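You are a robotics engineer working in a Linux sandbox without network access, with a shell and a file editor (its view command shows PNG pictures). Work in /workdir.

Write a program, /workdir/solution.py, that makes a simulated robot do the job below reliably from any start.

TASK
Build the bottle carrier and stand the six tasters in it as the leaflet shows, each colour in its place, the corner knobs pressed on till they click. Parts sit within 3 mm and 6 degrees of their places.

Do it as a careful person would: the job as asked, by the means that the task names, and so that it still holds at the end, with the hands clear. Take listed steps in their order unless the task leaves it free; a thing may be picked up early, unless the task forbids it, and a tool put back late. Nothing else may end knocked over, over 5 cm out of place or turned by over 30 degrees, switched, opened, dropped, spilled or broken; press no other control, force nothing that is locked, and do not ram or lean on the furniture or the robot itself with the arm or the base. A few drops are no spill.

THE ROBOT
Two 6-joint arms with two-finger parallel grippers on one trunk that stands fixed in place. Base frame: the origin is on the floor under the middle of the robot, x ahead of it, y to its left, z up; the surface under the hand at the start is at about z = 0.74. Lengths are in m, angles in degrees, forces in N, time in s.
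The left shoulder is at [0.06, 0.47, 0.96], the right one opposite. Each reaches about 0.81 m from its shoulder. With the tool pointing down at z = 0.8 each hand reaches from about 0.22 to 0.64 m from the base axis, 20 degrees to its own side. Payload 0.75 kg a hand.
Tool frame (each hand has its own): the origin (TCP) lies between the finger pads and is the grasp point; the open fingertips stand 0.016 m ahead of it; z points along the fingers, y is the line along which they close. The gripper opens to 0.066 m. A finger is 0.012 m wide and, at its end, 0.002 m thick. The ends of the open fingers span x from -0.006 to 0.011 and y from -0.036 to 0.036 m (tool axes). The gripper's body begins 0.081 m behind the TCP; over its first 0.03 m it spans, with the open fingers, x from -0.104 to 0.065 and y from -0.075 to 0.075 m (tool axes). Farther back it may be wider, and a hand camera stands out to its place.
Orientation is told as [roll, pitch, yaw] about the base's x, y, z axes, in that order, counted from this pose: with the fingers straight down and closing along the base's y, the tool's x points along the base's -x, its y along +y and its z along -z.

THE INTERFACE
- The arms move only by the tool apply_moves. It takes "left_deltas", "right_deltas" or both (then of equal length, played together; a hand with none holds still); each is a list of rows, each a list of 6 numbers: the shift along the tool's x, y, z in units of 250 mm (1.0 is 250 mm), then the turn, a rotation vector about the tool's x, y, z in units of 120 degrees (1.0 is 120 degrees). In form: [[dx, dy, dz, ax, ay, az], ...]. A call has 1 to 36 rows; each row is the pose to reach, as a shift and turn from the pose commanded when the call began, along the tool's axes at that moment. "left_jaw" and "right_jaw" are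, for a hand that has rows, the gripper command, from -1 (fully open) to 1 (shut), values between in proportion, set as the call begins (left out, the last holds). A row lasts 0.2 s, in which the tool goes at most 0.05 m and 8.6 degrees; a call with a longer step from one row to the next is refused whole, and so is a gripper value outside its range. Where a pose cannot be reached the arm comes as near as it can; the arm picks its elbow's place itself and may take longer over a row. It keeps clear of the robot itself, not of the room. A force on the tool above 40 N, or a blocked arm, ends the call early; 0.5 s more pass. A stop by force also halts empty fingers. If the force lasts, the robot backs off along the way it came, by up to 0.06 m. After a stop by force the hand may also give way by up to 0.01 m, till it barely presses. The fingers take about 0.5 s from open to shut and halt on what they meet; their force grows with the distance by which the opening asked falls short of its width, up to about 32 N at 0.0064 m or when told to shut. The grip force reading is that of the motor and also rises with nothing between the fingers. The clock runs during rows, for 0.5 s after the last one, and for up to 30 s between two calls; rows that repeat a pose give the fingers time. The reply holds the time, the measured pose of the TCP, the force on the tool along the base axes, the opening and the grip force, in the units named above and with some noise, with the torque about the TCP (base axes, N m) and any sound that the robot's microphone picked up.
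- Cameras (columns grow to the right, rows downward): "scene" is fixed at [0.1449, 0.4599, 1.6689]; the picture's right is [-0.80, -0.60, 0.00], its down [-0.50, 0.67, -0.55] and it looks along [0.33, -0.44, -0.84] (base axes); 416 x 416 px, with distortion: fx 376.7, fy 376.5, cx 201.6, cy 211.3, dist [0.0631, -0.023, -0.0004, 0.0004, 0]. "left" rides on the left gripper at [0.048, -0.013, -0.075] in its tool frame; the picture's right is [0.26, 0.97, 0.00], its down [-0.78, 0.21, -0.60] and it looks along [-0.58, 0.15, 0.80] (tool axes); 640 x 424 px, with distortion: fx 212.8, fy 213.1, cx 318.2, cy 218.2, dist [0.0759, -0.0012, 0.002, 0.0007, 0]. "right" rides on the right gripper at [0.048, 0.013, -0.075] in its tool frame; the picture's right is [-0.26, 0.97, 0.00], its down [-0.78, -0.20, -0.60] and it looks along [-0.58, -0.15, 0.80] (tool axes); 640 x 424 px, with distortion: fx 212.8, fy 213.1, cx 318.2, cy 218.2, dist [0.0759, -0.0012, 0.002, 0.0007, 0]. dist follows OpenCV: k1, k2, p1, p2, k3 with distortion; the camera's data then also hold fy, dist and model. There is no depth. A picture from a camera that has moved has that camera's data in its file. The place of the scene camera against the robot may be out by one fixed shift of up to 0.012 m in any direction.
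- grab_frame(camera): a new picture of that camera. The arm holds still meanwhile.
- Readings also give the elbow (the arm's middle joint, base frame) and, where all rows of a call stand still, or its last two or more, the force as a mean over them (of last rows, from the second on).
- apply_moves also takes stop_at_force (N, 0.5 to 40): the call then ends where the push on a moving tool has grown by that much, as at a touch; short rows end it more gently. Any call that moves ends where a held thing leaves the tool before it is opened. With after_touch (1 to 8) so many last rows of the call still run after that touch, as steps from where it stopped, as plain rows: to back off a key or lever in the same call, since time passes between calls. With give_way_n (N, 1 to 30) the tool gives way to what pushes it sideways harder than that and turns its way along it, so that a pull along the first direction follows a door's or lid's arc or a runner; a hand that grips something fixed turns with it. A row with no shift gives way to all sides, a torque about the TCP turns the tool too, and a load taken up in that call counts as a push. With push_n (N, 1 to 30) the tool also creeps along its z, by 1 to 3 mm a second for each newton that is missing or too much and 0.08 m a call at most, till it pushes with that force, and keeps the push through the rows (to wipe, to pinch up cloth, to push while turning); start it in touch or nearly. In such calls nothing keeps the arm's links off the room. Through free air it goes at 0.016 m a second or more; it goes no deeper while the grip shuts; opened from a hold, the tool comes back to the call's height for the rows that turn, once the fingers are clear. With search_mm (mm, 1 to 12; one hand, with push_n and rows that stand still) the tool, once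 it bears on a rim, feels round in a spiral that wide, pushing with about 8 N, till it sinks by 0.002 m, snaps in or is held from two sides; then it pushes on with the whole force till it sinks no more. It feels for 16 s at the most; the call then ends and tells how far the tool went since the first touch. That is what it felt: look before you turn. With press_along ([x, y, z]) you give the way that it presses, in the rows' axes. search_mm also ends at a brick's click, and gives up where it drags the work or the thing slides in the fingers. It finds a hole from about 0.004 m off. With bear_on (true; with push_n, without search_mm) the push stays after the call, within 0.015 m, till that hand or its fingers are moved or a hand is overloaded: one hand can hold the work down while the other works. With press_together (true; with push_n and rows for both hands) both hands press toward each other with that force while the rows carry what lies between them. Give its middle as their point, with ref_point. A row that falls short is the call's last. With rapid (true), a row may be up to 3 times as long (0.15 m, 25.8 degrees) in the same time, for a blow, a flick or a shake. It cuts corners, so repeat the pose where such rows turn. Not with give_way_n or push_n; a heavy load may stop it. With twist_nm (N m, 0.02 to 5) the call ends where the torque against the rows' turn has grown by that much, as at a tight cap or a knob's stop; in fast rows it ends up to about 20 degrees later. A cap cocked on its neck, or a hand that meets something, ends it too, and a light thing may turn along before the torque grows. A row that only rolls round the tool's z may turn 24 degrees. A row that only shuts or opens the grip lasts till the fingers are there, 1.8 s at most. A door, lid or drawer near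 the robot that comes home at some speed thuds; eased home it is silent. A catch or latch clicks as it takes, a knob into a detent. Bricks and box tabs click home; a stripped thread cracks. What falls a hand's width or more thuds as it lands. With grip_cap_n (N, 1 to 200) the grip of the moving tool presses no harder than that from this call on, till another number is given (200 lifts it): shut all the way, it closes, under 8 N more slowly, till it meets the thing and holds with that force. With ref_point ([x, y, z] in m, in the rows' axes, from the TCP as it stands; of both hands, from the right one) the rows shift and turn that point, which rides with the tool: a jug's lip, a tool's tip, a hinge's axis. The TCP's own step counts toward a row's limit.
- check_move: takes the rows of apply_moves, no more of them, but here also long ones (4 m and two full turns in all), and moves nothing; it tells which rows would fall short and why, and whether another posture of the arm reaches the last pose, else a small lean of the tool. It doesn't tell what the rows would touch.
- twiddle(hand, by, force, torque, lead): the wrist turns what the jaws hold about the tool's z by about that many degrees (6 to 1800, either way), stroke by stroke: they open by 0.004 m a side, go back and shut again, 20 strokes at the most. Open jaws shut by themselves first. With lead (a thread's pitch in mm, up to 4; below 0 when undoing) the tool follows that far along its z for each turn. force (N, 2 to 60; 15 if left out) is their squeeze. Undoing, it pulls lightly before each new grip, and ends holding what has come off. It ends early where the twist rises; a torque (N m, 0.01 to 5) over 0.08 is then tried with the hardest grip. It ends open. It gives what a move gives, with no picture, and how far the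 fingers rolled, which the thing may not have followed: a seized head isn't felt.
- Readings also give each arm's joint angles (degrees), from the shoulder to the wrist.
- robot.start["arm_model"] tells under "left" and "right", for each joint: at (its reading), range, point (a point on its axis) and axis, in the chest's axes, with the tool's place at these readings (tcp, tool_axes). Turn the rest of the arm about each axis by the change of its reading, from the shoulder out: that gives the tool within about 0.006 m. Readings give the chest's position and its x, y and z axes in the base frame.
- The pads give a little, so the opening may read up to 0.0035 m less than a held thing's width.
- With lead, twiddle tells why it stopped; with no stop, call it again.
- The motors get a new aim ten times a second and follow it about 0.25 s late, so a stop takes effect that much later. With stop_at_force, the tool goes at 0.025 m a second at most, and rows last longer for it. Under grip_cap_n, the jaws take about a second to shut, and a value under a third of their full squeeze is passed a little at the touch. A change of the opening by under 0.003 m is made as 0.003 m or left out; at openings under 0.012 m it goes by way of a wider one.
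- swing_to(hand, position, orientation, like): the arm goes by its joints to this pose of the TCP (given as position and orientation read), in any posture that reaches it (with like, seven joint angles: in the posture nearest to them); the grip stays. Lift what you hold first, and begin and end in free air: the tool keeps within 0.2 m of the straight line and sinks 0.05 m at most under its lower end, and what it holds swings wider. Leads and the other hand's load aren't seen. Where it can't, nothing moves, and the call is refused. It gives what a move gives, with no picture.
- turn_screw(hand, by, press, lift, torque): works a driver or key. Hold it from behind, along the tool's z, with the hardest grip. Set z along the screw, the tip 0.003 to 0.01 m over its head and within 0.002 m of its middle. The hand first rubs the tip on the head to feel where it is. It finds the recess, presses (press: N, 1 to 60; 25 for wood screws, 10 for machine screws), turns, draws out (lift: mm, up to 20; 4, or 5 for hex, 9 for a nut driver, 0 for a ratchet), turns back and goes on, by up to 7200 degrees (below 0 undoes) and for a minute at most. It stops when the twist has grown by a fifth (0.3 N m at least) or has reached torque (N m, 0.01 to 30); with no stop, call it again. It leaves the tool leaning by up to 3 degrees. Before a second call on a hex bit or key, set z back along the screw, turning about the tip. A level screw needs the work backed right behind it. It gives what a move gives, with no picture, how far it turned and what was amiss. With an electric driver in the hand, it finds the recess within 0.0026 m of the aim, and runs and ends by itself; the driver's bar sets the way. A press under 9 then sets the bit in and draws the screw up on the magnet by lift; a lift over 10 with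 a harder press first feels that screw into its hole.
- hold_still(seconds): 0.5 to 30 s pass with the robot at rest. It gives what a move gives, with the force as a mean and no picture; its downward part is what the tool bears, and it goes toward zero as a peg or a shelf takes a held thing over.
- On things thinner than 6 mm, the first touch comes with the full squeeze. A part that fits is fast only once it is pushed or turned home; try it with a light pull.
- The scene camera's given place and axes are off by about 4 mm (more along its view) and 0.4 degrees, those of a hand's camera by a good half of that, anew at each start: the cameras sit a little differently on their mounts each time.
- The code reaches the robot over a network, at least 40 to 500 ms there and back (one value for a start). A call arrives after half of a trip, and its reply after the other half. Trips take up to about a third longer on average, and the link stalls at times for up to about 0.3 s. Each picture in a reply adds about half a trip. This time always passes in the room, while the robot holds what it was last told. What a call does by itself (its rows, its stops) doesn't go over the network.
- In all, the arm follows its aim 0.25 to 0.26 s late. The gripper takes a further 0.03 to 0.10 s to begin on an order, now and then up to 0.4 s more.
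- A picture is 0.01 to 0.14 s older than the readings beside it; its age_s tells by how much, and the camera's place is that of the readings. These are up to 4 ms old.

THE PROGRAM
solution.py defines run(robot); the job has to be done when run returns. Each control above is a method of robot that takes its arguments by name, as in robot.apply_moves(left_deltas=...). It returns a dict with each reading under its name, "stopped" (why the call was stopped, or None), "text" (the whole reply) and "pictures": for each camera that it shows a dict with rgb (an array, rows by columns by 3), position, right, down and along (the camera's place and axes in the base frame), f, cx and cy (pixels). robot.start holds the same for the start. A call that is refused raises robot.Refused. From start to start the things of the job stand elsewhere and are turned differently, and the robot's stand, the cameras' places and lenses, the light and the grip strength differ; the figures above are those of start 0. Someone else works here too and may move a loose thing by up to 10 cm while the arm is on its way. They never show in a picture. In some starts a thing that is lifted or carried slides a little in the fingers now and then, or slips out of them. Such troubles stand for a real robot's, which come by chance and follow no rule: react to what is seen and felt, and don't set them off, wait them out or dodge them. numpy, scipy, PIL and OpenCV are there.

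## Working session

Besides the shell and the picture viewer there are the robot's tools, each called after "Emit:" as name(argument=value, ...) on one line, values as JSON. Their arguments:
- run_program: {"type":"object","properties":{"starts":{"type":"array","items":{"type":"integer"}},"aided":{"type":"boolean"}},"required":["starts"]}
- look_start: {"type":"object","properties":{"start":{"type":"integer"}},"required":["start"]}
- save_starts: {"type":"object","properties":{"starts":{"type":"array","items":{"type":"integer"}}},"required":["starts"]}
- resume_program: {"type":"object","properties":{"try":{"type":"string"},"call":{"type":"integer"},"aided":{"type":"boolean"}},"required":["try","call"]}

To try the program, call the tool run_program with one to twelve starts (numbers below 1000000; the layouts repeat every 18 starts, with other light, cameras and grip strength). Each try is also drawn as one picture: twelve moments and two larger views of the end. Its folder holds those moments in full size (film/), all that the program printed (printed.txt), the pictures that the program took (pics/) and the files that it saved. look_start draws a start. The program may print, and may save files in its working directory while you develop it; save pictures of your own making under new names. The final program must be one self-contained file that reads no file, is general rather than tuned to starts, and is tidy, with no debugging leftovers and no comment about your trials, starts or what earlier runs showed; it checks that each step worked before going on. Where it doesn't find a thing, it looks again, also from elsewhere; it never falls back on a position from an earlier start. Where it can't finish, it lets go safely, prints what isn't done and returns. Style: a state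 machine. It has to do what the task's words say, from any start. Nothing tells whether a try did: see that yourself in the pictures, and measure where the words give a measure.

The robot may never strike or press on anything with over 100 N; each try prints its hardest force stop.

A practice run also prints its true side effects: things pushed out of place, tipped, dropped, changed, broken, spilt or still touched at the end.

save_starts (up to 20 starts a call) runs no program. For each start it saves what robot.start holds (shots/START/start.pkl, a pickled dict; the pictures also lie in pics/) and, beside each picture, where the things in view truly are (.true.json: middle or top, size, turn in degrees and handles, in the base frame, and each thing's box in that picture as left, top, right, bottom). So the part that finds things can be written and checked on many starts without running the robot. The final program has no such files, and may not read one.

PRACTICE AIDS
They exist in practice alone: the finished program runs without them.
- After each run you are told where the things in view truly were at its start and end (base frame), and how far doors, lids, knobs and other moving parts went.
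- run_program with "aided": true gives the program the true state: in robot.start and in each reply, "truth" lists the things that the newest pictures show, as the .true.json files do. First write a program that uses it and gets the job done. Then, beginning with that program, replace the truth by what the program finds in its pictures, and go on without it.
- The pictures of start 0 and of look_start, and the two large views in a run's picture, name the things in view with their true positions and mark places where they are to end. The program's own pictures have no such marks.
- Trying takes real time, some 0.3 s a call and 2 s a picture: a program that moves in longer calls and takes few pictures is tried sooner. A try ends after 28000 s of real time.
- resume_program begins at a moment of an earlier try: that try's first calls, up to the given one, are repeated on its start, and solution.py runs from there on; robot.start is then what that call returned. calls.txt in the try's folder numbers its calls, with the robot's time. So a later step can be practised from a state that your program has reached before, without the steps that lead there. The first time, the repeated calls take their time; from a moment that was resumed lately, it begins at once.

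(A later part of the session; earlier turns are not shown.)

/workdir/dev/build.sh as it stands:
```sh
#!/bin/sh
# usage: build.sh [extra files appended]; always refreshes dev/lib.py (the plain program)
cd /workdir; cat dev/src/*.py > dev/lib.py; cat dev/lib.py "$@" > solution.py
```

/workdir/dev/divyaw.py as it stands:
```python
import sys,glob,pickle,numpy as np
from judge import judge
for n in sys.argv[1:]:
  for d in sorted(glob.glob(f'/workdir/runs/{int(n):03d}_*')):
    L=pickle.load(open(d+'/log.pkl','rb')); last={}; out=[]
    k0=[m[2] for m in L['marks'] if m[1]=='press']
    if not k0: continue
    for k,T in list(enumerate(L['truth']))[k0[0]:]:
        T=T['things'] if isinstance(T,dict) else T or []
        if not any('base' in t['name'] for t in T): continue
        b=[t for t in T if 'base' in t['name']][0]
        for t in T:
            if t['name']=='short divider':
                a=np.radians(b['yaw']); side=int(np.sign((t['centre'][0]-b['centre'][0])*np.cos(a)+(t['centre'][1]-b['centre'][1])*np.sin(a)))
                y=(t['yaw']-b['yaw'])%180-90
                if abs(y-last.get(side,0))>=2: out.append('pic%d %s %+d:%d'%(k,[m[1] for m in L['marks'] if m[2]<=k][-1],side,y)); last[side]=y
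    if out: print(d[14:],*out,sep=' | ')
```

```bash
cd /workdir; for s in 122 102 108 107 118; do echo == $s snaps $(grep -c "snap" runs/050_start$s/said.txt); grep -nE "shove|turn |straighten|TROUBLE|thud" runs/050_start$s/said.txt | cut -c1-170 | tail -12; grep -A9 "review" runs/050_start$s/said.txt | grep seated | cut -c1-60; done; cd dev; python judge.py 50; python divyaw.py 50; cd ..; grep -B8 -A14 "TROUBLE" runs/050_start107/said.txt | cut -c1-150
```

```text
== 122 snaps 4
424:  turn [346.  24.] 0.9
425:  turn [372.  69.] 0.1
  seated 0.72 [-0.2  0.5  0.   0.1  0.   0. ]
  seated 0.75 [-0.1  0.6  0.4  0.   0.1  0. ]
  seated 0.71 [ 0.3 -0.1 -0.  -0.1 -0.  -0. ]
  seated 0.72 [ 0.2 -0.4 -0.2 -0.  -0.1  0. ]
  seated 0.77 [-0.9  0.3  1.3 -0.1  0.4  0. ]
  seated 0.66 [-1.   0.1  0.   0.1  0.1 -0. ]
== 102 snaps 4
406:  turn [434. 150.] 2.4
407:  turn [434.  98.] 1.6
  seated 0.55 [-1.3  0.8  0.1  0.   0.  -0. ]
  seated 0.58 [-0.4 -1.1  0.3 -0.1 -0.1  0. ]
  seated 0.59 [ 1.1 -0.6 -0.1 -0.   0.1 -0. ]
  seated 0.69 [-0.6 -0.2  0.5 -0.1 -0.1  0. ]
  seated 0.56 [-0.3 -0.7 -0.1 -0.   0.  -0. ]
  seated 0.68 [ 0.   0.6  0.2 -0.  -0.  -0. ]
== 108 snaps 4
365:  turn [388.  47.] 0.1
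366:  turn [336.  45.] -1.2
  seated 0.66 [0.2 0.8 0.  0.  0.  0. ]
  seated 0.64 [-0.3 -1.4 -0.1 -0.  -0.  -0. ]
  seated 0.71 [0.7 0.3 0.2 0.1 0.1 0. ]
  seated 0.71 [-1.4  0.1  0.4  0.1  0.1  0. ]
  seated 0.75 [ 0.1 -0.4  0.3  0.   0.  -0. ]
  seated 0.67 [-0.6  0.5  0.1  0.   0.1  0. ]
== 107 snaps 4
384:TROUBLE pick the right arm didn't get there: stopped in row 6 (right hand): the held thing left the tool; the commanded pose is now the measured one
404:  turn [342.  48.] -1.1
405:  turn [367.  94.] 2.2
  seated 0.63 [-0.6 -0.3  0.  -0.1  0.   0. ]
  seated 0.66 [-0.4  0.2  0.2 -0.  -0.1  0. ]
  seated 0.61 [-0.2  0.6 -0.2  0.1 -0.1 -0. ]
  seated 0.67 [ 0.8 -0.   0.3  0.   0.  -0. ]
  seated 0.60 [ 0.6  0.8  0.1 -0.1 -0.  -0. ]
  seated 0.61 [ 0.  -0.1  0.1 -0.1  0.1  0. ]
== 118 snaps 4
371:  turn [394.  59.] -4.9
372:  turn [342.  54.] 2.0
384:[999 straighten yellow bottle l pic303]
391:  turn [394.  59.] -3.8
392:  turn [342.  54.] 1.7
  seated 0.76 [-0.2  0.2  0.2 -0.  -0.   0. ]
  seated 0.71 [ 0.  -0.1  0.2  0.  -0.  -0. ]
  seated 0.65 [-0.1 -0.6  0.1 -0.   0.  -0. ]
  seated 0.67 [ 0.1  0.1  0.2 -0.  -0.  -0. ]
  seated 0.68 [ 0.2 -0.1  0.  -0.   0.1  0. ]
  seated 0.62 [-0.3 -0.8  0.   0.   0.  -0. ]
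  seated 0.76 [-0.3  0.3  0.1 -0.1 -0.  -0. ]
  seated 0.70 [-0.4  0.1  0.2 -0.1  0.   0. ]
  seated 0.63 [-0.2 -0.5  0.1  0.   0.   0. ]
  seated 0.65 [ 0.1  0.2  0.  -0.1  0.  -0. ]
  seated 0.69 [ 0.3 -0.2  0.1  0.   0.1  0. ]
  seated 0.63 [-0.1 -0.8  0.1  0.   0.  -0. ]
50_start102 15 []
50_start107 15 []
50_start108 15 []
50_start118 15 []
50_start122 15 []
side slat 20 mean [0.5 0.4 0.2 0.8 0.1 0. ] max [1.1 1.4 0.2 1.5 1.  0. ]
long divider 5 mean [0.  0.2 0.2 0.4 0.  0. ] max [0.  1.  0.2 1.  0.  0. ]
short divider 10 mean [0.3 0.5 0.2 0.7 0.8 0. ] max [0.8 1.1 0.2 1.2 2.  0. ]
end board 10 mean [0.4 0.8 0.2 1.  0.2 0. ] max [0.8 1.6 0.2 1.6 1.  0. ]
bottle 30 mean [0.6 0.8 0.2 1.1 0.  0. ] max [1.4 2.1 0.2 2.5 0.  0. ]
050_start102 | pic324 check +1:2
050_start107 | pic377 centre +1:-2
050_start118 | pic294 centre +1:-3
  find_again pic345 0.76 475 [-0.2 -0.   0.   0.  -0.1 -0. ]
[1091 set_down red bottle r pic346]
  find_again pic349 0.71 818 [-1.3 -1.1  0.6 -0.6 -0.4  0. ]
[1104 choose red bottle r pic350]
[1104 pick red bottle r pic350]
  find_again pic350 0.84 224 [0.7 0.6 2.4 0.4 0.2 0. ]
  find_again pic351 0.81 232 [-0.1  0.2  0.9 -1.1  0.6  0. ]
  find_again pic351 0.79 441 [ 0.   0.  -0.   0.2 -0.1 -0. ]
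TROUBLE pick the right arm didn't get there: stopped in row 6 (right hand): the held thing left the tool; the commanded pose is now the measured one
[1112 recover red bottle r pic352]
[1122 survey red bottle r pic352]
[1158 take_stock red bottle r pic369]
[1163 choose red bottle r pic371]
[1163 pick red bottle r pic371]
  find_again pic371 0.78 229 [ 0.4 -0.5  1.6  0.2 -0.1 -0. ]
  find_again pic372 0.83 234 [-0.2  0.  -0.   0.3 -0.3  0. ]
  find_again pic372 0.81 457 [ 0.1 -0.1  0.2 -0.   0.  -0. ]
[1173 bring red bottle r pic373]
[1175 inspect red bottle r pic373]
  pic373 n1178 [-2.9 -4.7 80.9 -1.4  0.4  0.1] W0.81 B0.77 [ 0.6 -0.7 -0.1] H0.73  F -5.9 T dz-1 t2
[1178 insert red bottle r pic375]
  pic375 n1185 [ 1.1  1.6 40.1  0.3 -0.1  0.3] W0.82 B0.81 [-0.1 -0.  -0. ] H0.72  F -0.9 T dz-1 t1
[1185 centre red bottle r pic377]
```

```bash
cd /workdir/dev; cp -r src /tmp/src_050; cat src/20_shapes.py src/30_vision.py
```

```text
# ---------------------------------------------------------------- shapes

class Shape:
    def play(self, points):
        """How far these points of its edges may truly be from where the shape has them."""
        return np.zeros(len(points))


class Boxes(Shape):
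    """A solid made of boxes, each given as (x0, x1, y0, y1, z0, z1) in mm."""

    def __init__(self, boxes):
        self.low, self.high = np.sort(np.reshape(boxes, (-1, 3, 2)) * MM).transpose(2, 0, 1)
        self.half = self.high.max(0)
        self.radius = np.linalg.norm(np.maximum(-self.low, self.high), axis=1).max()

    @cached_property
    def edges(self):
        points, tangents = [], []
        for low, high, (a, u, v) in ((l, h, e) for l, h in zip(self.low, self.high)
                                     for e in product(range(3), (0, 1), (0, 1))):
            b, c = (a + 1) % 3, (a + 2) % 3
            count = max(1, round((high[a] - low[a]) / (2.5 * MM)))
            share = np.zeros((count, 3))
            share[:, a], share[:, b], share[:, c] = (np.arange(count) + 0.5) / count, u, v
            line = low + share * (high - low)
            probes = [0.2 * MM * (i * np.eye(3)[b] + j * np.eye(3)[c]) for i in (-1, 1) for j in (-1, 1)]
            line = line[sum(self.clearance(line + probe) < 0 for probe in probes) == 1]
            points.append(line)
            tangents.append(np.tile(np.eye(3)[a], (len(line), 1)))
        return np.vstack(points), np.vstack(tangents)

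    @property
    def skin(self):
        return self.edges[0][::3]

    def outline(self, eye):
        """Points and tangents of the edges that may show from the eye."""
        return self.edges

    def hides(self, points, eye):
        way = eye - points
        way = np.where(np.abs(way) < 1e-9, 1e-9, way)[:, None]
        first = (self.low + 0.05 * MM - points[:, None]) / way
        last = (self.high - 0.05 * MM - points[:, None]) / way
        enter, leave = np.minimum(first, last).max(2), np.maximum(first, last).min(2)
        return ((enter < leave) & (leave > 0) & (enter < 1)).any(1)

    def clearance(self, points):
        nearest = np.inf
        for low, high in zip(self.low, self.high):
            out = np.maximum(low - points, points - high)
            nearest = np.minimum(nearest, np.linalg.norm(np.maximum(out, 0), axis=-1) + np.minimum(out.max(-1), 0))
        return nearest


class Lathe(Shape):
    """A solid turned about z, given as (radius, z, whether that ring shows as a line) in mm, bottom first."""

    def __init__(self, rings):
        radii, heights, lines = np.transpose(rings)
        self.radii, self.heights, self.lines = radii * MM, heights * MM, lines > 0
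        self.half = np.array([self.radii.max(), self.radii.max(), self.heights[-1]])
        self.radius = np.hypot(self.radii, self.heights).max()

    @cached_property
    def plain(self):
        """The same solid, showing its silhouette only."""
        return Lathe(np.transpose([self.radii / MM, self.heights / MM, 0 * self.radii]))

    @cached_property
    def skin(self):
        angle, z = np.meshgrid(np.arange(12) * 30 * DEG, np.linspace(-self.half[Z], self.half[Z], 9))
        r = np.interp(z, self.heights, self.radii)
        return np.stack([r * np.cos(angle), r * np.sin(angle), z], -1).reshape(-1, 3)

    def outline(self, eye):
        """Points and tangents of the silhouette and of the rings that may show from the eye."""
        r, z = self.radii, self.heights
        dr, dz = np.diff(r), np.diff(z)
        bearing, away = np.arctan2(eye[1], eye[0]), np.hypot(eye[0], eye[1]) + 1e-9
        limit = (r[:-1] + dr * (eye[2] - z[:-1]) / dz) / away
        points, tangents = [], []
        for i in np.flatnonzero(np.abs(limit) < 1):
            count = max(1, round(np.hypot(dr[i], dz[i]) / (2 * MM)))
            for angle in bearing + np.arccos(limit[i]) * np.array([-1, 1]):
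                out = np.array([np.cos(angle), np.sin(angle), 0])
                step = dr[i] * out + dz[i] * UP
                points.append(r[i] * out + z[i] * UP + np.outer((np.arange(count) + 0.5) / count, step))
                tangents.append(np.tile(unit(step), (count, 1)))
        limit = np.r_[2 * np.sign(eye[2] - z[0]), limit, 2 * np.sign(z[-1] - eye[2])]
        for i in range(len(r)):
            angle = np.linspace(0, 2 * np.pi, round(np.pi * r[i] / MM), endpoint=False)
            if not self.lines[i]:
                facing = np.cos(angle - bearing)
                angle = angle[(facing > limit[i]) != (facing > limit[i + 1])]
            out = np.column_stack([np.cos(angle), np.sin(angle), 0 * angle])
            points.append(r[i] * out + z[i] * UP)
            tangents.append(np.cross(UP, out))
        return np.vstack(points), np.vstack(tangents)

    def hides(self, points, eye):
        way = unit(eye - points)
        middle = -(points * way).sum(1, keepdims=True)
        steps = np.maximum(middle + np.linspace(-self.radius, self.radius, 48), 0)
        return (self.clearance(points[:, None] + steps[..., None] * way[:, None]) < -0.15 * MM).any(1)

    def clearance(self, points):
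        z = points[..., 2]
        side = np.hypot(points[..., 0], points[..., 1]) - np.interp(z, self.heights, self.radii)
        end = np.maximum(self.heights[0] - z, z - self.heights[-1])
        return np.hypot(np.maximum(side, 0), np.maximum(end, 0)) + np.minimum(np.maximum(side, end), 0)


class Group(Shape):
    """Several shapes that move as one, each given with its pose; the others sit loosely in the first."""

    def __init__(self, members):
        self.members = members
        self.skin = np.vstack([carry(pose, shape.skin) for shape, pose in members])

    def outline(self, eye):
        parts = [(shape.outline(carry(inverse(pose), eye[None])[0]), pose) for shape, pose in self.members]
        return (np.vstack([carry(pose, points) for (points, _), pose in parts]),
                np.vstack([tangents @ pose[:3, :3].T for (_, tangents), pose in parts]))

    def hides(self, points, eye):
        return hidden(points, eye, self.members)

    def play(self, points):
        shape, pose = self.members[0]
        return np.where(shape.clearance(carry(inverse(pose), points)) > 0.15 * MM, 0.8 * MM, 0)


def hidden(points, eye, solids):
    """Which of the points one of the solids, each given with its pose, hides from the eye."""
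    covered = np.zeros(len(points), bool)
    for shape, pose in solids:
        local, origin = carry(inverse(pose), points), carry(inverse(pose), eye[None])[0]
        passing = np.linalg.norm(np.cross(unit(local - origin), origin), axis=1) < shape.radius
        covered[passing] |= shape.hides(local[passing], origin)
    return covered


class Wires(Shape):
    """Straight edges, each given by its two ends."""

    def __init__(self, ends):
        self.edges = (np.vstack([np.linspace(a, b, 24) for a, b in ends]),
                      np.repeat(unit(ends[:, 1] - ends[:, 0]), 24, axis=0))

    def outline(self, eye):
        return self.edges

    def hides(self, points, eye):
        return np.zeros(len(points), bool)


def mirrored(*boxes):
    """The boxes in all four quadrants."""
    return [(i * x0, i * x1, j * y0, j * y1, z0, z1)
            for x0, x1, y0, y1, z0, z1 in boxes for i in (-1, 1) for j in (-1, 1)]


def plank(length, thickness, height):
    return -length / 2, length / 2, -thickness / 2, thickness / 2, -height / 2, height / 2


# The origins of base, tray and rack lie on the table under their middles; the parts have theirs in their middle.
FLOOR, POST_TOP = 13.7 * MM, 74 * MM
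BASE = Boxes([(-93, 93, -66.5, 66.5, 0, 13.5)] + mirrored(
    (76.35, 90.7, 49.8, 64.2, 13.5, 74), (70.8, 76.35, 57.9, 64.2, 13.5, 74),
    (84.4, 90.7, 44.2, 49.8, 13.5, 74), (70.8, 77, 44.2, 50.5, 13.5, 74), (68, 76.5, 2.2, 6.6, 13.5, 27)))
POSTS = shift(*np.array(list(product((-80.7, 80.7), (-54.2, 54.2)))).T * MM)
PEG = Lathe([(4, 0, 1), (4, 10, 1)])
SLAT = Boxes([plank(151, 6, 30)])
END_BOARD = Boxes([plank(98, 6, 60)])
LONG_DIVIDER = Boxes([(-76.5, 76.5, -2, 2, -22, 0), (-76.5, -29, -2, 2, 0, 22), (-23.5, 23.5, -2, 2, 0, 22),
                      (29, 76.5, -2, 2, 0, 22)])
SHORT_DIVIDER = Boxes([(-50, 50, -2, 2, 0, 22), (-50, -2.7, -2, 2, -22, 0), (2.7, 50, -2, 2, -22, 0)])
KNOB = Lathe([(4.1, -8.02, 1), (13.8, -8, 1), (13.8, 4, 0), (10.4, 8, 1)])
BOTTLE = Lathe([(20, -48, 1), (22, -45, 0), (22, -22, 1), (22, 11, 1), (21, 17, 0), (18, 25, 0), (12.5, 33.4, 0),
                (13.3, 33.5, 1), (13.3, 48, 1)])
TRAY = Boxes([(-124.5, 124.5, -119.5, 119.5, 0, 10)])
RACK = Boxes([(-95, 95, -164, 164, 0, 10)])
SHAPES = {"slat": SLAT, "long divider": LONG_DIVIDER, "short divider": SHORT_DIVIDER, "end board": END_BOARD,
          "knob": KNOB, "red bottle": BOTTLE, "yellow bottle": BOTTLE, "green bottle": BOTTLE,
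          "base": BASE, "tray": TRAY, "rack": RACK}
BOARDS = SLAT, END_BOARD, LONG_DIVIDER, SHORT_DIVIDER
RACKED = [(name, shift(y=36 * MM * (place - 4), z=RACK.half[Z] + SHAPES[name].half[Z])) for place, name in enumerate(
    4 * ["slat"] + ["long divider"] + 2 * ["short divider"] + 2 * ["end board"])]

# Finger corners as (x, y beyond half the opening, z) in the tool frame; each group is convex.
FINGER = [np.array(corners) * MM for corners in (
    [(x, y, 15.5) for x in (0.8, 8.7) for y in (0.2, 2.3)]
    + [(x, y, z) for x, z in ((-26, -50), (-26, -55), (20, -42)) for y in (6, 25)],
    [(x, y, z) for x, z in ((20, -40), (26, -43), (28, -48), (27, -54), (22, -60), (-20, -55)) for y in (6, 25.5)],
    [(x, y, z) for x, z in ((22, -58), (28, -73), (28, -80), (-20, -80), (-20, -55)) for y in (7, 25)])]
FINGER_EDGES = np.array([[(9.28, 3.36, 14), (15.91, 16.6, -18)], [(-2.14, 0.21, 13.5), (-23.07, 6, -45)]]) * MM
# The middle of the pads, where a thing is held, and that of the fingertips.
PAD = shift(4.3 * MM, 0, 9 * MM)
TIP = shift(4.75 * MM, 0, 15.5 * MM)


def hand_bulk(opening):
    """The hand as a solid that hides things from another camera."""
    half = opening / 2 / MM
    fingers = ((-8, 12, 9, -2, 17), (-21, 19, 19, -22, -2), (-32, 32, 29, -67, -22))
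    return Boxes([(back, front, -half - thick, half + thick, top, tip) for back, front, thick, top, tip in fingers]
                 + [(-43, 64, -82, 82, -115, -67), (-125, -43, -29, 29, -175, -80)])


def shell(back, front, half_width, heights):
    """Points on the underside and the walls of a block, too close together for a bottle's cap to pass between."""
    xs, ys = (np.linspace(a, b, int((b - a) / 21) + 2) for a, b in ((back, front), (-half_width, half_width)))
    return [(x, y, z) for x, y, z in product(xs, ys, heights)
            if z == heights[0] or x in (back, front) or abs(y) == half_width]


@cache
def hand_points(opening):
    """Points all over the hand, in the tool frame."""
    sections = ((15.5, 0.8, 8.7, 2.3), (8, -3, 9.5, 5), (0, -6, 10, 8), (-10, -13, 14, 13), (-20, -19, 17, 18),
                (-32, -23, 21, 23), (-44, -27, 27, 28), (-58, -31, 31, 28))
    fingers = [(x, side * (opening / 2 / MM + y), z) for z, back, front, thick in sections for side in (-1, 1)
               for x in np.linspace(back, front, 3) for y in (thick / 4, thick)]
    rail, camera = shell(-43, 39, 82, (-67, -92, -115)), shell(44, 64, 38, (-68, -92, -115))
    motor, wrist = shell(-125, -63, 29, (-90, -118, -146, -175)), shell(-30, 30, 30, (-145, -175, -205, -235))
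    return np.array(fingers + rail + camera + motor + wrist) * MM

# ---------------------------------------------------------------- pictures and shape fitting

Fit = namedtuple("Fit", "pose score count information")
BINS = 12
# Hues, and the saturation from which each of them counts as the colour of a bottle.
VIVID = ((5, 12, 16, 20, 33, 36, 41, 47, 55, 70, 160, 170),
         (0.22, 0.45, 0.55, 1, 1, 0.55, 0.42, 0.33, 0.26, 0.2, 0.16, 1))


def table_grid(step, heights, left=0.66):
    """Points at these heights over the part of the table that the arms can work on, indexed by x, y and height."""
    axes = np.arange(0.16, 0.80, step), np.arange(-0.56, left, step), TABLE + np.atleast_1d(heights)
    return np.stack(np.meshgrid(*axes, indexing="ij"), -1)


class Shot:
    """A picture of a hand camera, with the arm's joints and opening at that moment."""

    def __init__(self, arm, picture, joints):
        self.arm, self.joints, self.opening = arm, joints, arm.opening
        self.rgb = cv2.convertScaleAbs(np.ascontiguousarray(picture["rgb"]), alpha=arm.gain)
        self.size = np.array(self.rgb.shape[1::-1])
        self.focal = np.array([picture["f"], picture.get("fy", picture["f"])])
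        self.centre = np.array([picture["cx"], picture["cy"]]) - 0.45
        self.lens = np.array(picture.get("dist", np.zeros(5)), float)
        self.correction, self.screens = np.eye(4), []

    @property
    def pose(self):
        return self.correction @ self.arm.camera(self.joints)

    @property
    def tool(self):
        return self.arm.tool(self.joints)

    @cached_property
    def light(self):
        return (self.rgb.astype(np.float32) / 255) ** 2.2

    @cached_property
    def free(self):
        """Where the fingers don't cover the picture."""
        covered = np.zeros(self.rgb.shape[:2], np.uint8)
        for corners, side in product(FINGER, (-1, 1)):
            corners = (corners + [0, self.opening / 2, 0]) * [1, side, 1]
            points = np.linspace(corners[:, None], corners[None], 5).reshape(-1, 3)
            points = carry(inverse(self.arm.mount), points)
            hull = cv2.convexHull(self.project(points[points[:, 2] > 5 * MM]).astype(np.float32))
            cv2.fillConvexPoly(covered, np.round(hull).astype(np.int32), 1)
        return cv2.dilate(covered, np.ones((11, 11), np.uint8)) == 0

    @cached_property
    def colours(self):
        """Masks of the colours that matter, judged against the table's grey."""
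        rgb = cv2.GaussianBlur(self.rgb.astype(np.float32), (0, 0), 0.7) + 1
        seen, shown = self.sample(rgb, table_grid(0.01, 0))
        grey = seen[shown & (seen.min(-1) > 0.8 * seen.max(-1)) & (seen.max(-1) > 100)]
        white = np.median(grey, axis=0) if len(grey) > 40 else np.full(3, 190)
        hue, saturation, value = cv2.split(cv2.cvtColor(rgb / white.astype(np.float32), cv2.COLOR_RGB2HSV))
        hue = np.where(hue > 330, hue - 360, hue)
        vivid = (value > 0.3) & (saturation > np.interp(hue, *VIVID))
        return {"vivid": vivid, "red": vivid & (hue < 20), "yellow": vivid & (hue > 33) & (hue < 47),
                "green": vivid & (hue > 85),
                "base": (hue > 18) & (hue < 35) & (saturation > 0.24) & (saturation < 0.7) & (value > 0.62),
                "wood": (hue > 30) & (hue < 65) & (saturation > 0.1) & (value > 0.6) & ~vivid,
                "dark": np.clip((0.85 - value) / 0.35, 0, 1) * (saturation * value < 0.3) * ~vivid,
                "table": (saturation < np.interp(value, (0.8, 1.05), (0.13, 0.06))) & (value > 0.55)}

    def only(self, colour):
        """The same picture with nothing left in it but the mask of one colour."""
        plain = copy(self)
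        plain.light = cv2.GaussianBlur(self.colours[colour].astype(np.float32), (0, 0), 1.5)[..., None].repeat(3, 2)
        return plain

    def project(self, points):
        """Pixels of points given in the camera's frame."""
        depth = np.maximum(points[..., 2], MM)
        x, y = np.clip(points[..., 0] / depth, -6, 6), np.clip(points[..., 1] / depth, -6, 6)
        k1, k2, p1, p2, k3 = self.lens
        r = np.minimum(x * x + y * y, 6)
        scale = 1 + r * (k1 + r * (k2 + r * k3))
        return np.stack([x * scale + 2 * p1 * x * y + p2 * (r + 2 * x * x),
                         y * scale + 2 * p2 * x * y + p1 * (r + 2 * y * y)], -1) * self.focal + self.centre

    def shows(self, pixels, border=4):
        inside = ((pixels > border) & (pixels < self.size - 1 - border)).all(-1)
        return inside & self.at(self.free, pixels)

    def at(self, image, pixels):
        index = np.clip(np.rint(pixels).astype(int), 0, self.size - 1)
        return image[index[..., 1], index[..., 0]]

    def sample(self, image, points):
        """The image's values at points of the room, and whether the picture shows those points."""
        pixels = self.project(carry(inverse(self.pose), points))
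        return self.at(image, pixels), self.shows(pixels)

    def contour(self, shape, pose, others=()):
        """The shape's visible edge points, with their pixels and normals in the picture."""
        local = inverse(self.pose) @ pose
        eye = inverse(local)[:3, 3]
        points, tangents = shape.outline(eye)
        pixels = self.project(carry(local, points))
        step = self.project(carry(local, points + 0.1 * MM * tangents)) - pixels
        keep = np.flatnonzero(self.shows(pixels) & (np.linalg.norm(step, axis=1) > 0.02))
        keep = keep[~shape.hides(points[keep], eye)]
        keep = keep[~hidden(carry(pose, points[keep]), self.pose[:3, 3], [*others, *self.screens])]
        return points[keep], pixels[keep], unit(step[keep])[:, ::-1] * [-1, 1]

    def edges_near(self, pixels, normals, reach):
        """How far along its normal the likeliest edge lies from each pixel, and how clear it is (0 to 1)."""
        steps = np.arange(-reach - 1, reach + 1.01, 0.5)
        profile = 0
        for aside in (-1.5, 0, 1.5):
            grid = (pixels + aside * normals[:, ::-1] * [-1, 1])[:, None] + steps[:, None] * normals[:, None]
            profile = profile + cv2.remap(self.light, grid.astype(np.float32), None, cv2.INTER_CUBIC,
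                                          borderMode=cv2.BORDER_REPLICATE) / 3
        slope = np.linalg.norm(profile[:, 2:] - profile[:, :-2], axis=2)
        slope *= 9 / (profile.mean((1, 2))[:, None] + 0.02) ** 0.55
        before, middle, after = slope[:, :-2], slope[:, 1:-1], slope[:, 2:]
        steps = steps[2:-2]
        merit = np.minimum(middle, 1.5) * np.exp(-0.5 * (steps / (0.6 * reach)) ** 2)
        merit *= (middle >= before) & (middle > after)
        best = np.arange(len(pixels)), merit.argmax(1)
        fine = 0.25 * (before - after)[best] / np.minimum((before - 2 * middle + after)[best], -1e-6)
        return steps[best[1]] + np.clip(fine, -0.5, 0.5), np.minimum(middle[best], 1) * (merit[best] > 0)

    @cached_property
    def edge_maps(self):
        """For each direction of the normal, how much nearer each pixel is to such an edge than its surroundings."""
        image = self.rgb.astype(np.float32)
        dx, dy = cv2.Sobel(image, -1, 1, 0) / 4, cv2.Sobel(image, -1, 0, 1) / 4
        xx, xy, yy = (dx * dx).sum(2), (dx * dy).sum(2), (dy * dy).sum(2)
        size, angle = np.sqrt(xx + yy), 0.5 * np.arctan2(2 * xy, xx - yy)
        strength = size / (size + 20) * self.free
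        maps = [cv2.GaussianBlur((strength * np.cos(angle - k * np.pi / BINS) ** 12).astype(np.float32), (0, 0), 1.2)
                for k in range(BINS)]
        return np.array([image - 0.6 * cv2.blur(image, (21, 21)) for image in maps], np.float16)


def share(shots, colour, points, unless=None):
    """For each point, in what share of the pictures that show it it has the colour; few pictures count for less."""
    total, count = 0, 0.5
    for shot in shots:
        pixels = shot.project(carry(inverse(shot.pose), points))
        shown = shot.shows(pixels) & ~shot.at(shot.colours[unless], pixels) if unless else shot.shows(pixels)
        total, count = total + shot.at(shot.colours[colour], pixels) * shown, count + shown
    return total / count


def fit(shape, pose, shots, doubt, reaches=(4, 3, 2, 2), others=(), expected=None):
    """Moves the shape till its edges lie on those in the pictures.

    doubt tells how far, in its own axes, the shape may be from the expected pose.
    """
    expected = pose if expected is None else expected
    probes = motion(np.vstack([np.zeros(6), 1e-5 * np.eye(6)]))
    cameras = [inverse(shot.pose) for shot in shots]
    for reach in reaches:
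        views = []
        for shot, camera in zip(shots, cameras):
            points, pixels, normals = shot.contour(shape, pose, others)
            if len(points):
                offsets, clarity = shot.edges_near(pixels, normals, reach)
                views.append((shot, camera, points, normals, pixels + offsets[:, None] * normals, clarity))
        if not views:
            return Fit(pose, 0.0, 0, np.zeros((6, 6)))
        clarity = np.concatenate([view[-1] for view in views])
        play = np.concatenate([shape.play(points) * shot.focal[0] / carry(camera @ pose, points)[:, Z]
                               for shot, camera, points, *_ in views])
        scatter = np.hypot(0.22 * reach, play)
        for _ in range(3):
            misses = np.hstack([((shot.project(carry(camera @ pose @ probes, points)) - goals) * normals).sum(-1)
                                for shot, camera, points, normals, goals, _ in views])
            slopes = (misses[1:] - misses[0]) / 1e-5
            weighted = slopes * clarity * 0.44 ** 2 / (scatter ** 2 + misses[0] ** 2)
            information = weighted @ slopes.T
            pull = weighted @ misses[0] + gap(expected, pose) / doubt ** 2
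            pose = pose @ motion(-np.linalg.solve(information + np.diag(doubt ** -2), pull))
    return Fit(pose, (clarity * (np.abs(misses[0]) < np.hypot(0.9, play))).mean(), len(clarity), information)


def search(shape, pose, shots, axes, others=(), best=3):
    """The likeliest poses on a grid about this one; axes maps each axis of a motion to its trial values."""
    grid = np.zeros([len(values) for values in axes.values()] + [6])
    for axis, values in zip(axes, np.meshgrid(*axes.values(), indexing="ij")):
        grid[..., axis] = values
    poses = pose @ motion(grid.reshape(-1, 6))
    merit = np.zeros(len(poses))
    for shot in shots:
        points, _, normals = shot.contour(shape, pose, others)
        every = max(1, len(points) // 200)
        points, normals = points[::every], normals[::every]
        bins = np.rint(np.arctan2(normals[:, 1], normals[:, 0]) / np.pi * BINS).astype(int) % BINS
        pixels = shot.project(carry(inverse(shot.pose) @ poses, points))
        index = np.clip(np.rint(pixels).astype(int), 0, shot.size - 1)
        merit += every * (shot.edge_maps[bins, index[..., 1], index[..., 0]] * shot.shows(pixels)).sum(1, float)
    peaks = np.flatnonzero(merit >= ndimage.maximum_filter(merit.reshape(grid.shape[:-1]), 3).ravel())
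    return poses[peaks[np.argsort(-merit[peaks])[:best]]]


def span(limit, step):
    count = round(limit / step)
    return np.arange(-count, count + 1) * step


def merit_of(found):
    return found.score * found.count / (found.count + 30)


def best_of(fits):
    return max(fits, key=merit_of)


def clearest(shots, shape, pose, count):
    """The pictures that show the most of the shape."""
    def seen(shot):
        return shot.sample(shot.free, carry(pose, shape.skin))[1].mean() ** 2 / distance(shot.pose, pose)
    return sorted(shots, key=seen)[-count:]
```

```bash
cd /workdir/dev; cat src/50_calibration.py src/60_finding.py
```

```text
# ---------------------------------------------------------------- calibration

Sighting = namedtuple("Sighting", "arm joints seen weight spot")


def weight_of(information, floor):
    """The matrix that turns an error of a fitted pose into standard deviations."""
    return np.linalg.cholesky(np.linalg.inv(np.linalg.inv(information + np.eye(6)) + np.diag(floor ** 2))).T


class Calibration:
    """Estimates the errors of both arms from the fingers and the base as their cameras see them."""

    def __init__(self, arms):
        self.arms, self.fingers, self.sightings, self.spots = arms, {}, [], []

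    def see_fingers(self, shots):
        """Finds the fingers in the mean of some pictures, where they stand out against a blurred room."""
        mean = copy(shots[0])
        mean.light, mean.free = np.mean([shot.light for shot in shots], axis=0), np.ones(mean.rgb.shape[:2], bool)
        edges = FINGER_EDGES + [0, mean.opening / 2, 0]
        shape = Wires(np.vstack([edges, edges * [1, -1, 1]]))
        found = best_of(fit(shape, mean.tool @ shift(x, y), [mean], spread(5, 0.4), (12, 8, 5, 3, 2, 2))
                        for x, y in product(span(4 * MM, 4 * MM), repeat=2))
        if found.score < 0.6:
            raise Trouble(f"the {mean.arm.side} camera doesn't show its fingers clearly")
        mount = inverse(found.pose) @ mean.pose
        self.fingers[mean.arm] = mount, weight_of(found.information, spread(0.15, 0.05))
        mean.arm.errors[9:] = gap(mean.arm.seat, mount)

    def forget_base(self):
        self.sightings, self.spots = [], []
        for arm in self.arms:
            arm.errors[:9] = 0

    def new_spot(self, pose):
        """From now on the base stands near this pose."""
        self.spots.append([pose[0, 3], pose[1, 3], heading(pose)])

    @property
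    def base(self):
        return on_table(*self.spots[-1])

    def see_base(self, shot, found):
        pose = min((found.pose, found.pose @ turn(Z, np.pi)), key=lambda p: np.abs(gap(self.base, p)[5]))
        flip = np.kron(np.eye(2), (inverse(pose) @ found.pose)[:3, :3])
        self.sightings.append(Sighting(shot.arm, shot.joints, inverse(shot.pose) @ pose,
                                       weight_of(flip @ found.information @ flip, spread(0.35, 0.15)),
                                       len(self.spots) - 1))

    def update(self):
        """Solves for the errors and for where the base stood; drops sightings that don't agree with the rest."""
        start = np.r_[np.ravel([arm.errors for arm in self.arms]), np.ravel(self.spots)]
        scale = np.r_[ERROR_DOUBT, ERROR_DOUBT, np.tile([5 * MM, 5 * MM, DEG], len(self.spots))]
        misses = self.misses(least_squares(self.misses, start, x_scale=scale, loss="soft_l1", f_scale=1.5).x)
        worst = np.linalg.norm(misses[:6 * len(self.sightings)].reshape(-1, 6), axis=1)
        if worst.max(initial=0) > 12:
            del self.sightings[worst.argmax()]
            self.update()

    def misses(self, values):
        for arm, errors in zip(self.arms, values[:30].reshape(2, 15)):
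            arm.errors = errors.copy()
        self.spots = values[30:].reshape(-1, 3).tolist()
        rows = np.zeros((len(self.sightings), 6))
        for arm in self.arms:
            own = [i for i, sighting in enumerate(self.sightings) if sighting.arm is arm]
            if own:
                joints, seen, weight, spot = map(np.array, zip(*(self.sightings[i][1:] for i in own)))
                errors = gap(arm.camera(joints) @ seen, on_table(*np.array(self.spots)[spot].T))
                rows[own] = (weight @ errors[..., None])[..., 0]
        fingers = [weight @ gap(inverse(mount), inverse(arm.mount)) for arm, (mount, weight) in self.fingers.items()]
        return np.r_[rows.ravel(), np.ravel(fingers), values[:30] / np.tile(ERROR_DOUBT, 2)]



# ---------------------------------------------------------------- finding things

FLAT = spread((20, 20, 1), (0.3, 0.3, 5))
ROUND = spread(10, (25, 25, 0.01))


def peaks(merit, size, count):
    """Indices of the highest local maxima."""
    tops = np.argwhere(merit >= ndimage.maximum_filter(merit, size))
    return tops[np.argsort(-merit[tuple(tops.T)])[:count]]


def slab_guesses(shots, slab, colours, count=3, others=()):
    """Poses at which a patch of the slab's size and colours lies on the table, apart from the other things."""
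    step, half = 5 * MM, slab.high[0]
    grid = table_grid(step, half[2])[:, :, 0]
    inner = np.minimum(sum(share(shots, colour, grid) for colour in colours), 1)
    for shape, pose in others:
        inner[shape.clearance(carry(inverse(pose), grid)) < 0.02] = 0
    table = share(shots, "table", grid)
    x, y = np.meshgrid(span(0.22, step), span(0.22, step), indexing="ij")
    yaws, merit = np.arange(0, np.pi, 5 * DEG), []
    for yaw in yaws:
        out = np.maximum(np.abs(x * np.cos(yaw) + y * np.sin(yaw)) - half[0],
                         np.abs(y * np.cos(yaw) - x * np.sin(yaw)) - half[1])
        inside, around = (cv2.filter2D(image, -1, mask / mask.sum(), borderType=cv2.BORDER_CONSTANT)
                          for image, mask in ((inner, out < 0), (table, (out > 0) & (out < 0.025))))
        merit.append(inside * np.sqrt(np.maximum(around, 0)))
    return [on_table(*grid[i, j, :2], yaws[k]) for k, i, j in peaks(np.array(merit), (9, 11, 11), count)]


def fit_base_loosely(shot, guesses=()):
    """The base in one picture of a camera whose pose may be off by some degrees.

    The best fits so far are jolted and fitted anew, to get them off edges that are only nearly right.
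    """
    doubt, eye, mask = spread(20, 5), shot.pose[:3, 3], shot.only("base")
    guesses = [*guesses, *(guess @ turn(Z, angle) for guess in slab_guesses([shot], BASE, ("base",))
                           for angle in span(25 * DEG, 25 * DEG))]
    fits = [fit(BASE, fit(BASE, guess, [mask], doubt, (16, 10, 6)).pose, [shot], doubt, (8, 5, 3, 2))
            for guess in guesses]
    for count in range(90):
        fits.sort(key=merit_of, reverse=True)
        if fits[0].score > 0.82 and fits[0].count > 200 and count > 8:
            break
        pose = fits[min(CHANCE.geometric(0.5), len(fits)) - 1].pose
        jolt = CHANCE.normal(size=7) * CHANCE.uniform(0.3, 1.5)
        pose = shift(*0.05 * jolt[6] * (pose[:3, 3] - eye)) @ pose @ motion(jolt[:6] * spread(3, 2.5))
        fits.append(fit(BASE, pose, [shot], doubt, (10, 6, 4, 2, 2)))
    return best_of(fits)


def find_base(shots):
    """Where the base stands, roughly; None unless one picture shows it clearly or two agree on it."""
    for guess in slab_guesses(shots, BASE, ("base",)):
        headings = []
        for shot in clearest(shots, BASE, guess, 3)[::-1]:
            found = fit_base_loosely(shot)
            if found.score > 0.7 and found.count > 150 and distance(found.pose, guess) < 0.09 and upright(found.pose):
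                if found.score > 0.82 or any(abs(np.sin(heading(found.pose) - other)) < 0.1 for other in headings):
                    return on_table(*guess[:2, 3], heading(found.pose))
                headings.append(heading(found.pose))
    return None


def find_rack(shots, rack):
    """The rack, given as one shape with the boards in it."""
    fits = []
    for guess, half_turns in product(slab_guesses(shots, RACK, ("wood", "base", "dark"), 2), (0, 1)):
        guess = guess @ turn(Z, half_turns * np.pi)
        views = clearest(shots, rack, guess, 4)
        axes = {X: span(16 * MM, 4 * MM), Y: span(24 * MM, 2 * MM), 5: span(4.5 * DEG, 1.5 * DEG)}
        fits.append(fit(rack, search(rack, guess, views, axes)[0], views, FLAT))
    return best_of(fits)


def find_tray(shots, others):
    """The tray, by its colour; where glare has washed that out, by its edges alone."""
    def fits(guess):
        views = clearest(shots, TRAY, guess, 8)
        return [fit(TRAY, guess @ turn(Z, angle), views, FLAT, (14, 10, 7, 5, 3, 2)) for angle in (0, np.pi / 2)]

    found = best_of(sum(map(fits, slab_guesses(shots, TRAY, ("wood", "vivid"), 3, others)), []))
    if found.score < 0.7:
        found = best_of([found, *fits(find_moved(TRAY, found.pose, clearest(shots, TRAY, found.pose, 5), others).pose)])
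    return found


def table_outline(shots):
    """The corners of the table top, as far as the arms can work on it."""
    grid = table_grid(4 * MM, 0)[:, :, 0]
    grey = ndimage.binary_opening(share(shots, "table", grid, unless="vivid") > 0.5, np.ones((3, 3)))
    labels, _ = ndimage.label(grey)
    large = np.bincount(labels.ravel())[labels] > 150
    return cv2.convexHull(grid[grey & large][:, :2].astype(np.float32))[:, 0].astype(float)


def inside(outline, points):
    """How far within the convex outline the points lie."""
    inward = unit(np.roll(outline, -1, 0) - outline)[:, ::-1] * [-1, 1]
    return (points[..., :2] @ inward.T - (outline * inward).sum(1)).min(-1)


def rings(*sizes):
    """Points on circles about z, each given as (radius, z) in mm."""
    return np.array([(r * np.cos(a), r * np.sin(a), z) for r, z in sizes for a in np.arange(6) * 60 * DEG]) * MM


def axes_at(*slopes, step):
    """Directions all round, at these angles from straight up; all in degrees."""
    return [(turn(Z, yaw * DEG) @ turn(Y, slope * DEG))[:3, 2]
            for slope in slopes for yaw in range(0, 360 if slope % 180 else 1, step)]


def fit_bottle(guess, shots, others=()):
    """A bottle near the guess; a lying one is tried both ways round."""
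    views = clearest(shots, BOTTLE, guess, 7)
    masks = [shot.only("vivid") for shot in views]
    rough = [fit(BOTTLE.plain, guess @ turn(X, flip), masks, ROUND, (10, 6, 4), others).pose
             for flip in ((0,) if upright(guess) else (0, np.pi))]
    slipped = sorted((fit(BOTTLE, pose @ shift(z=slip), views, ROUND, (4,), others)
                      for pose, slip in product(rough, span(24 * MM, 4 * MM))), key=merit_of)
    return best_of(fit(BOTTLE, found.pose, views, ROUND, (4, 3, 2), others) for found in slipped[-4:])


def colour_of(pose, shots):
    """The name of the bottle at this pose, by its colour; None if too little of it has one."""
    points = carry(pose, rings((12, -10), (12, 5), (6, 40)))
    most, colour = max((share(shots, colour, points).mean(), colour) for colour in ("red", "yellow", "green"))
    return f"{colour} bottle" if most > 0.1 and share(shots, "vivid", points).mean() > 0.5 else None


def find_bottles(shots, others, count):
    """Fits of the likeliest bottles that are not among the other things."""
    step = 6 * MM
    grid = table_grid(step, np.arange(0, 0.125, step), 0.3)
    evidence = share(shots, "vivid", grid) ** 2
    core = rings((15, -30), (15, -15), (15, 0), (15, 14), (7, 28), (7, 42))
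    shell = rings((30, -25), (30, 5), (22, 42), (8, -55), (8, 57))
    found, taken, others = [], list(others), list(others)
    for _ in range(count + 3):
        if len(found) == count:
            break
        for shape, pose in taken:
            evidence[shape.clearance(carry(inverse(pose), grid)) < step] = 0
        smooth = ndimage.uniform_filter(evidence, 3)
        middles, trials = grid[smooth >= 0.75 * smooth.max()], []
        for axis in axes_at(0, 68, 90, 102, step=15):
            within, around = (ndimage.map_coordinates(
                evidence, ((middles[:, None] + carry(along(axis, 0 * UP), points) - grid[0, 0, 0]) / step).T,
                order=1).mean(0) for points in (core, shell))
            merit = within - 0.6 * around
            trials.append((merit.max(), along(axis, middles[merit.argmax()])))
        guess = max(trials, key=lambda trial: trial[0])[1]
        bottle = fit_bottle(guess, shots, others)
        taken = [(BOTTLE, guess), (BOTTLE, bottle.pose)]
        if (bottle.score > 0.5 and colour_of(bottle.pose, shots) and abs(hover(BOTTLE, bottle.pose, others)) < 7 * MM
                and apart(bottle.pose[:3, 3], others)):
            found.append(bottle)
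            others.append((BOTTLE, bottle.pose))
    return found


def open_views(shots, shape, pose, others, count):
    """The clearest of the pictures in which none of the other things hides the shape's middle."""
    views = [shot for shot in shots if not hidden(pose[None, :3, 3], shot.pose[:3, 3], others)[0]]
    return clearest(views or shots, shape, pose, count)


def hover(shape, pose, others):
    """How far the shape is from touching the table or one of the other things."""
    points = carry(pose, shape.skin)
    return min([points[:, 2].min() - TABLE]
               + [other.clearance(carry(inverse(place), points)).min() for other, place in others])


def apart(point, others):
    """Whether the point lies outside the other things, the tray aside."""
    return all(shape.clearance(carry(inverse(pose), point[None]))[0] > 3 * MM
               for shape, pose in others if shape is not TRAY)


def right_side_up(pose, shots):
    """From 1, where all pictures show a knob's hole on the side that this pose has it on, to -1, where none does."""
    votes = []
    for shot in shots:
        facing = unit(shot.pose[:3, 3] - pose[:3, 3]) @ pose[:3, Z]
        face = np.sign(facing) * KNOB.half[Z] / MM
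        light, shown = shot.sample(shot.light, carry(pose, rings((1, face), (8, face))))
        if shown.all() and abs(facing) > 0.4:
            votes.append(np.sign(facing * (light[:6].mean() - 0.55 * np.median(light[6:].mean(1)))))
    return np.mean(votes) if votes else 0


def fit_knob(guess, shots, others):
    """A knob near the guess, however it lies."""
    middle = guess[:3, 3]
    near = [(shape, pose) for shape, pose in others if shape.clearance(carry(inverse(pose), middle[None])) < 0.04]
    views = open_views(shots, KNOB, frame(position=middle), [other for other in others if other[0] is not TRAY], 6)
    masks = [shot.only("dark") for shot in views]
    middle = fit(KNOB.plain, frame(position=middle), masks, spread(10, 0.01), (10, 6)).pose[:3, 3]

    def merit(found):
        return found.score + 0.06 * right_side_up(found.pose, views) - 40 * abs(hover(KNOB, found.pose, near))

    rough = [fit(KNOB.plain, along(axis, middle), masks, spread(10, (4, 4, 0.01)), (6, 4))
             for axis in axes_at(0, 35, 90, step=30)]
    rough = sorted((fit(KNOB, found.pose, views, ROUND, (4, 3)) for found in rough), key=merit)
    flips = turn(X, np.array([0, np.pi]))
    flat = [fit(KNOB, shift(*middle) @ flip, views, spread(5, (1, 1, 0.01)), (5, 4, 3, 2), near) for flip in flips]
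    aslant = [fit(KNOB, found.pose @ flip, views, ROUND, (3, 2, 2), near) for found in rough[-3:] for flip in flips]
    return max([fit(KNOB, guess, views, ROUND, (5, 3, 2, 2), near), *flat, *aslant], key=merit)


def find_knobs(shots, others, outline, count):
    """Fits of the likeliest knobs that are not among the other things; those drawn on the leaflet fit less well."""
    grid = table_grid(3 * MM, np.arange(8, 24, 5) * MM, 0.3)
    dark = share(shots, "dark", grid, unless="vivid")
    blob = ndimage.uniform_filter(dark, (7, 7, 1)) - 0.8 * ndimage.uniform_filter(dark, (17, 17, 1))
    blob[inside(outline, grid) < -5 * MM] = 0
    found = []
    for index in map(tuple, peaks(blob, 7, count + 12)):
        if sum(merit > 1 for merit, _ in found) == count:
            break
        if apart(grid[index], others + [(KNOB, knob.pose) for _, knob in found]):
            knob = fit_knob(frame(position=grid[index]), shots, others)
            merit = merit_of(knob) + blob[index] / 2
            if merit > 0.85:
                found.append((merit, knob))
    return [knob for _, knob in sorted(found, key=lambda pair: -pair[0])[:count]]


def refit(shape, pose, shots, doubt, others=(), enough=0.7):
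    """A thing that should be near the pose; it is sought a little farther where it doesn't show clearly there."""
    found = fit(shape, pose, shots, doubt, (5, 3, 2, 2), others)
    if found.score < enough:
        axes = {X: span(10 * MM, MM), Y: span(10 * MM, MM), 5: span(min(1.5 * doubt[5], 6 * DEG), DEG)}
        found = best_of([found] + [fit(shape, guess, shots, doubt, others=others)
                                   for guess in search(shape, pose, shots, axes, others)])
    return found


def find_moved(shape, pose, shots, others):
    """A thing that has been pushed along the table from the pose."""
    axes = {X: span(0.12, 4 * MM), Y: span(0.12, 4 * MM)}
    guesses = [search(shape, pose @ turn(Z, yaw), shots, axes, best=1)[0] for yaw in span(42 * DEG, 3 * DEG)]
    return best_of(fit(shape, guess, shots, FLAT, (6, 4, 2, 2), others) for guess in guesses)


def find_seated(shape, seat, shots, others):
    """A part in its place; it counts as sitting higher only where that fits better."""
    doubt = spread((0.6, 0.6, 4), (0.7, 3, 0.5)) if shape in BOARDS else spread((2, 2, 4), (2, 2, 0.01))
    axes = {Z: np.arange(3, 62) * MM, 4: span(15 * DEG * (shape in BOARDS), DEG)}
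    seated, *higher = (fit(shape, pose, shots, doubt, (3, 2, 2), others)
                       for pose in (seat, *search(shape, seat, shots, axes, others, 4)))
    if shape is BOTTLE:
        seated = fit(shape, seat, shots, spread((4, 4, 0.3), (0.1, 0.1, 0.01)), (7, 5, 3, 2, 2), others)
    return best_of(higher) if best_of(higher).score > seated.score + 0.04 else seated


def find_turn(shape, seat, shots, others):
    """By how much a board is turned about the upright from its seat."""
    doubt = spread((0.7, 0.5, 0.2), (0.5, 0.2, 2))
    found = best_of(fit(shape, seat @ turn(Z, angle), shots, doubt, (3, 2, 2), others)
                    for angle in span(10 * DEG, 2.5 * DEG))
    return gap(seat, found.pose)[5]


def between_pads(pose):
    """The nearest pose, in the tool frame, in which a thing's middle plane is that of the fingers."""
    return shift(pose[X, 3], 0, pose[Z, 3]) @ turn(Y, np.arctan2(-pose[X, Z], -pose[Z, Z])) @ DOWN


def fit_held(shape, in_hand, shots, others, margin):
    """The held thing, in the tool frame of the first picture's arm; a second picture shows it from the side.

    It counts as having slid or pivoted where enough of it shows and that fits better by the margin.
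    """
    tool = shots[0].tool
    pads, held = tool @ PAD, Group([(shape, inverse(PAD) @ between_pads(in_hand))])
    doubt = spread((3, 0.15, 5), (0.3, 6, 0.15)) if shape in BOARDS else spread((3, 0.4, 5), (2, 6, 0.01))
    sides = [shot for shot in shots[1:] if len(shot.contour(held, pads, others)[0]) > 60]
    shots = shots[:1] + sides
    if sides:
        still = fit(held, pads, shots, np.minimum(doubt, spread(1, 1)), (3, 2, 2), others)
        axes = {X: span(8 * MM, 2 * MM), Z: span(16 * MM, MM), 4: span(24 * DEG, DEG)}
        rough, margin = search(held, pads, sides, axes, others, 4), max(margin / 2, 0.03)
    else:
        still = fit(held, pads, shots, np.minimum(doubt, spread(0.1, 0.05)), (2,), others)
        rough = sorted((fit(held, shift(z=-slide) @ pads @ turn(Y, pivot), shots, doubt, (4,), others, pads)
                        for slide, pivot in product((0, 5 * MM, 10 * MM), span(15 * DEG, 3 * DEG))), key=merit_of)
        rough = [found.pose for found in rough[-6:]]
    found = best_of(fit(held, pose, shots, doubt, (3, 2, 2), others, pads) for pose in rough)
    if found.score < max(still.score + margin, 0.5) or min(found.count, still.count) < 30:
        if not sides:
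            return still._replace(pose=in_hand)
        found = still
    return found._replace(pose=inverse(tool) @ found.pose @ held.members[0][1])
```

```bash
cd /workdir/dev; ./build.sh; python unused.py; cd ..; wc -l solution.py; awk 'length>120' solution.py | wc -l; grep -nE "open\(|pickle|truth|import |print\(" solution.py; cat dev/judge.py; ls runs/050_start122 runs/050_start122/film; ls runs/050_start122/pics | tail -4; cp solution.py /tmp/solution_plain_1.py; md5sum solution.py
```

```text
local outline eye
local outline eye
local hides eye
2384 solution.py
0
7:from collections import namedtuple
8:from copy import copy
9:from functools import cache, cached_property
10:from itertools import product
12:import cv2
13:import numpy as np
14:from scipy import ndimage
15:from scipy.optimize import least_squares
16:from scipy.spatial.transform import Rotation
1678:            print(f"{state.__name__}: {trouble}")
2365:            print(f"not done: the {place.name} of step {place.step}")
2367:            print(f"not done: making sure of the last {self.thing.name}")
2369:            print(f"not done: {self.unclicked} of the knobs didn't click")
2371:            print("not done: setting a short divider straight")
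# usage: judge.py N... : end-state errors from the aided truth in log.pkl
import sys,glob,pickle,numpy as np
from collections import namedtuple
P=([('end board',x,0,30,90) for x in(-80.7,80.7)]+[('side slat',0,y,z,0) for z in(15,45) for y in(54.2,-54.2)]+[('long divider',0,0,22,0)]
 +[('short divider',x,0,22,90) for x in(-26.25,26.25)]+[('corner knob',x,y,69,0) for x in(-83.5,83.5) for y in(57,-57)]
 +[(c+' taster bottle',s*x,s*26.25,48,None) for s in(1,-1) for x,c in((-52.5,'berry'),(0,'ginger'),(52.5,'lime'))])
def judge(T):
    b=[t for t in T if 'base' in t['name']][0]; a=np.radians(b['yaw']); R=np.array([[np.cos(a),np.sin(a)],[-np.sin(a),np.cos(a)]]); out=[]
    for t in T:
        if t is b: continue
        c=[p for p in P if p[0]==t['name']]
        if not c: continue
        r=np.r_[R@(np.array(t['centre'][:2])-b['centre'][:2]),t['centre'][2]-.7538]*1e3
        p=min(c,key=lambda p:np.linalg.norm(r-p[1:4])); d=r-p[1:4]
        y=0 if p[4] is None or 'knob' in p[0] else (t['yaw']-b['yaw']-p[4]+90)%180-90
        out.append((t['name'],d,y,t.get('tilt',0)))
    return out
if __name__=='__main__':
    A={}
    for n in sys.argv[1:]:
        for d in sorted(glob.glob(f'/workdir/runs/{int(n):03d}_*')):
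            try: L=pickle.load(open(d+'/log.pkl','rb'))
            except Exception: continue
            T=L['truth'][-1]; T=T['things'] if isinstance(T,dict) else T
            if not any('base' in t['name'] for t in T): continue
            o=judge(T); bad=[(n_[:8],e.round(1).tolist(),y,t) for n_,e,y,t in o if np.linalg.norm(e)>2.6 or abs(y)>4 or t>3]
            print(d[-11:],len(o),bad[:4])
            if len(bad)<3:
                for n_,e,y,t in o: A.setdefault(n_.split()[-1] if 'bottle' in n_ else n_,[]).append(np.r_[np.abs(e),np.linalg.norm(e),abs(y),t])
    for k,v in A.items(): v=np.array(v); print(k,len(v),'mean',v.mean(0).round(1),'max',v.max(0).round(1))
runs/050_start122:
calls.txt
film
film.png
log.pkl
pics
printed.txt
said.txt
solution.py

runs/050_start122/film:
00_0s.png
01_57s.png
02_135s.png
03_263s.png
04_428s.png
05_674s.png
06_1028s.png
07_1270s.png
08_1571s.png
09_1938s.png
10_2528s.png
11_2961s.png
990_right.json
990_right.png
999_right.json
999_right.png
5d9a48ab2f99d6ceb49d682289d891f2  solution.py
```

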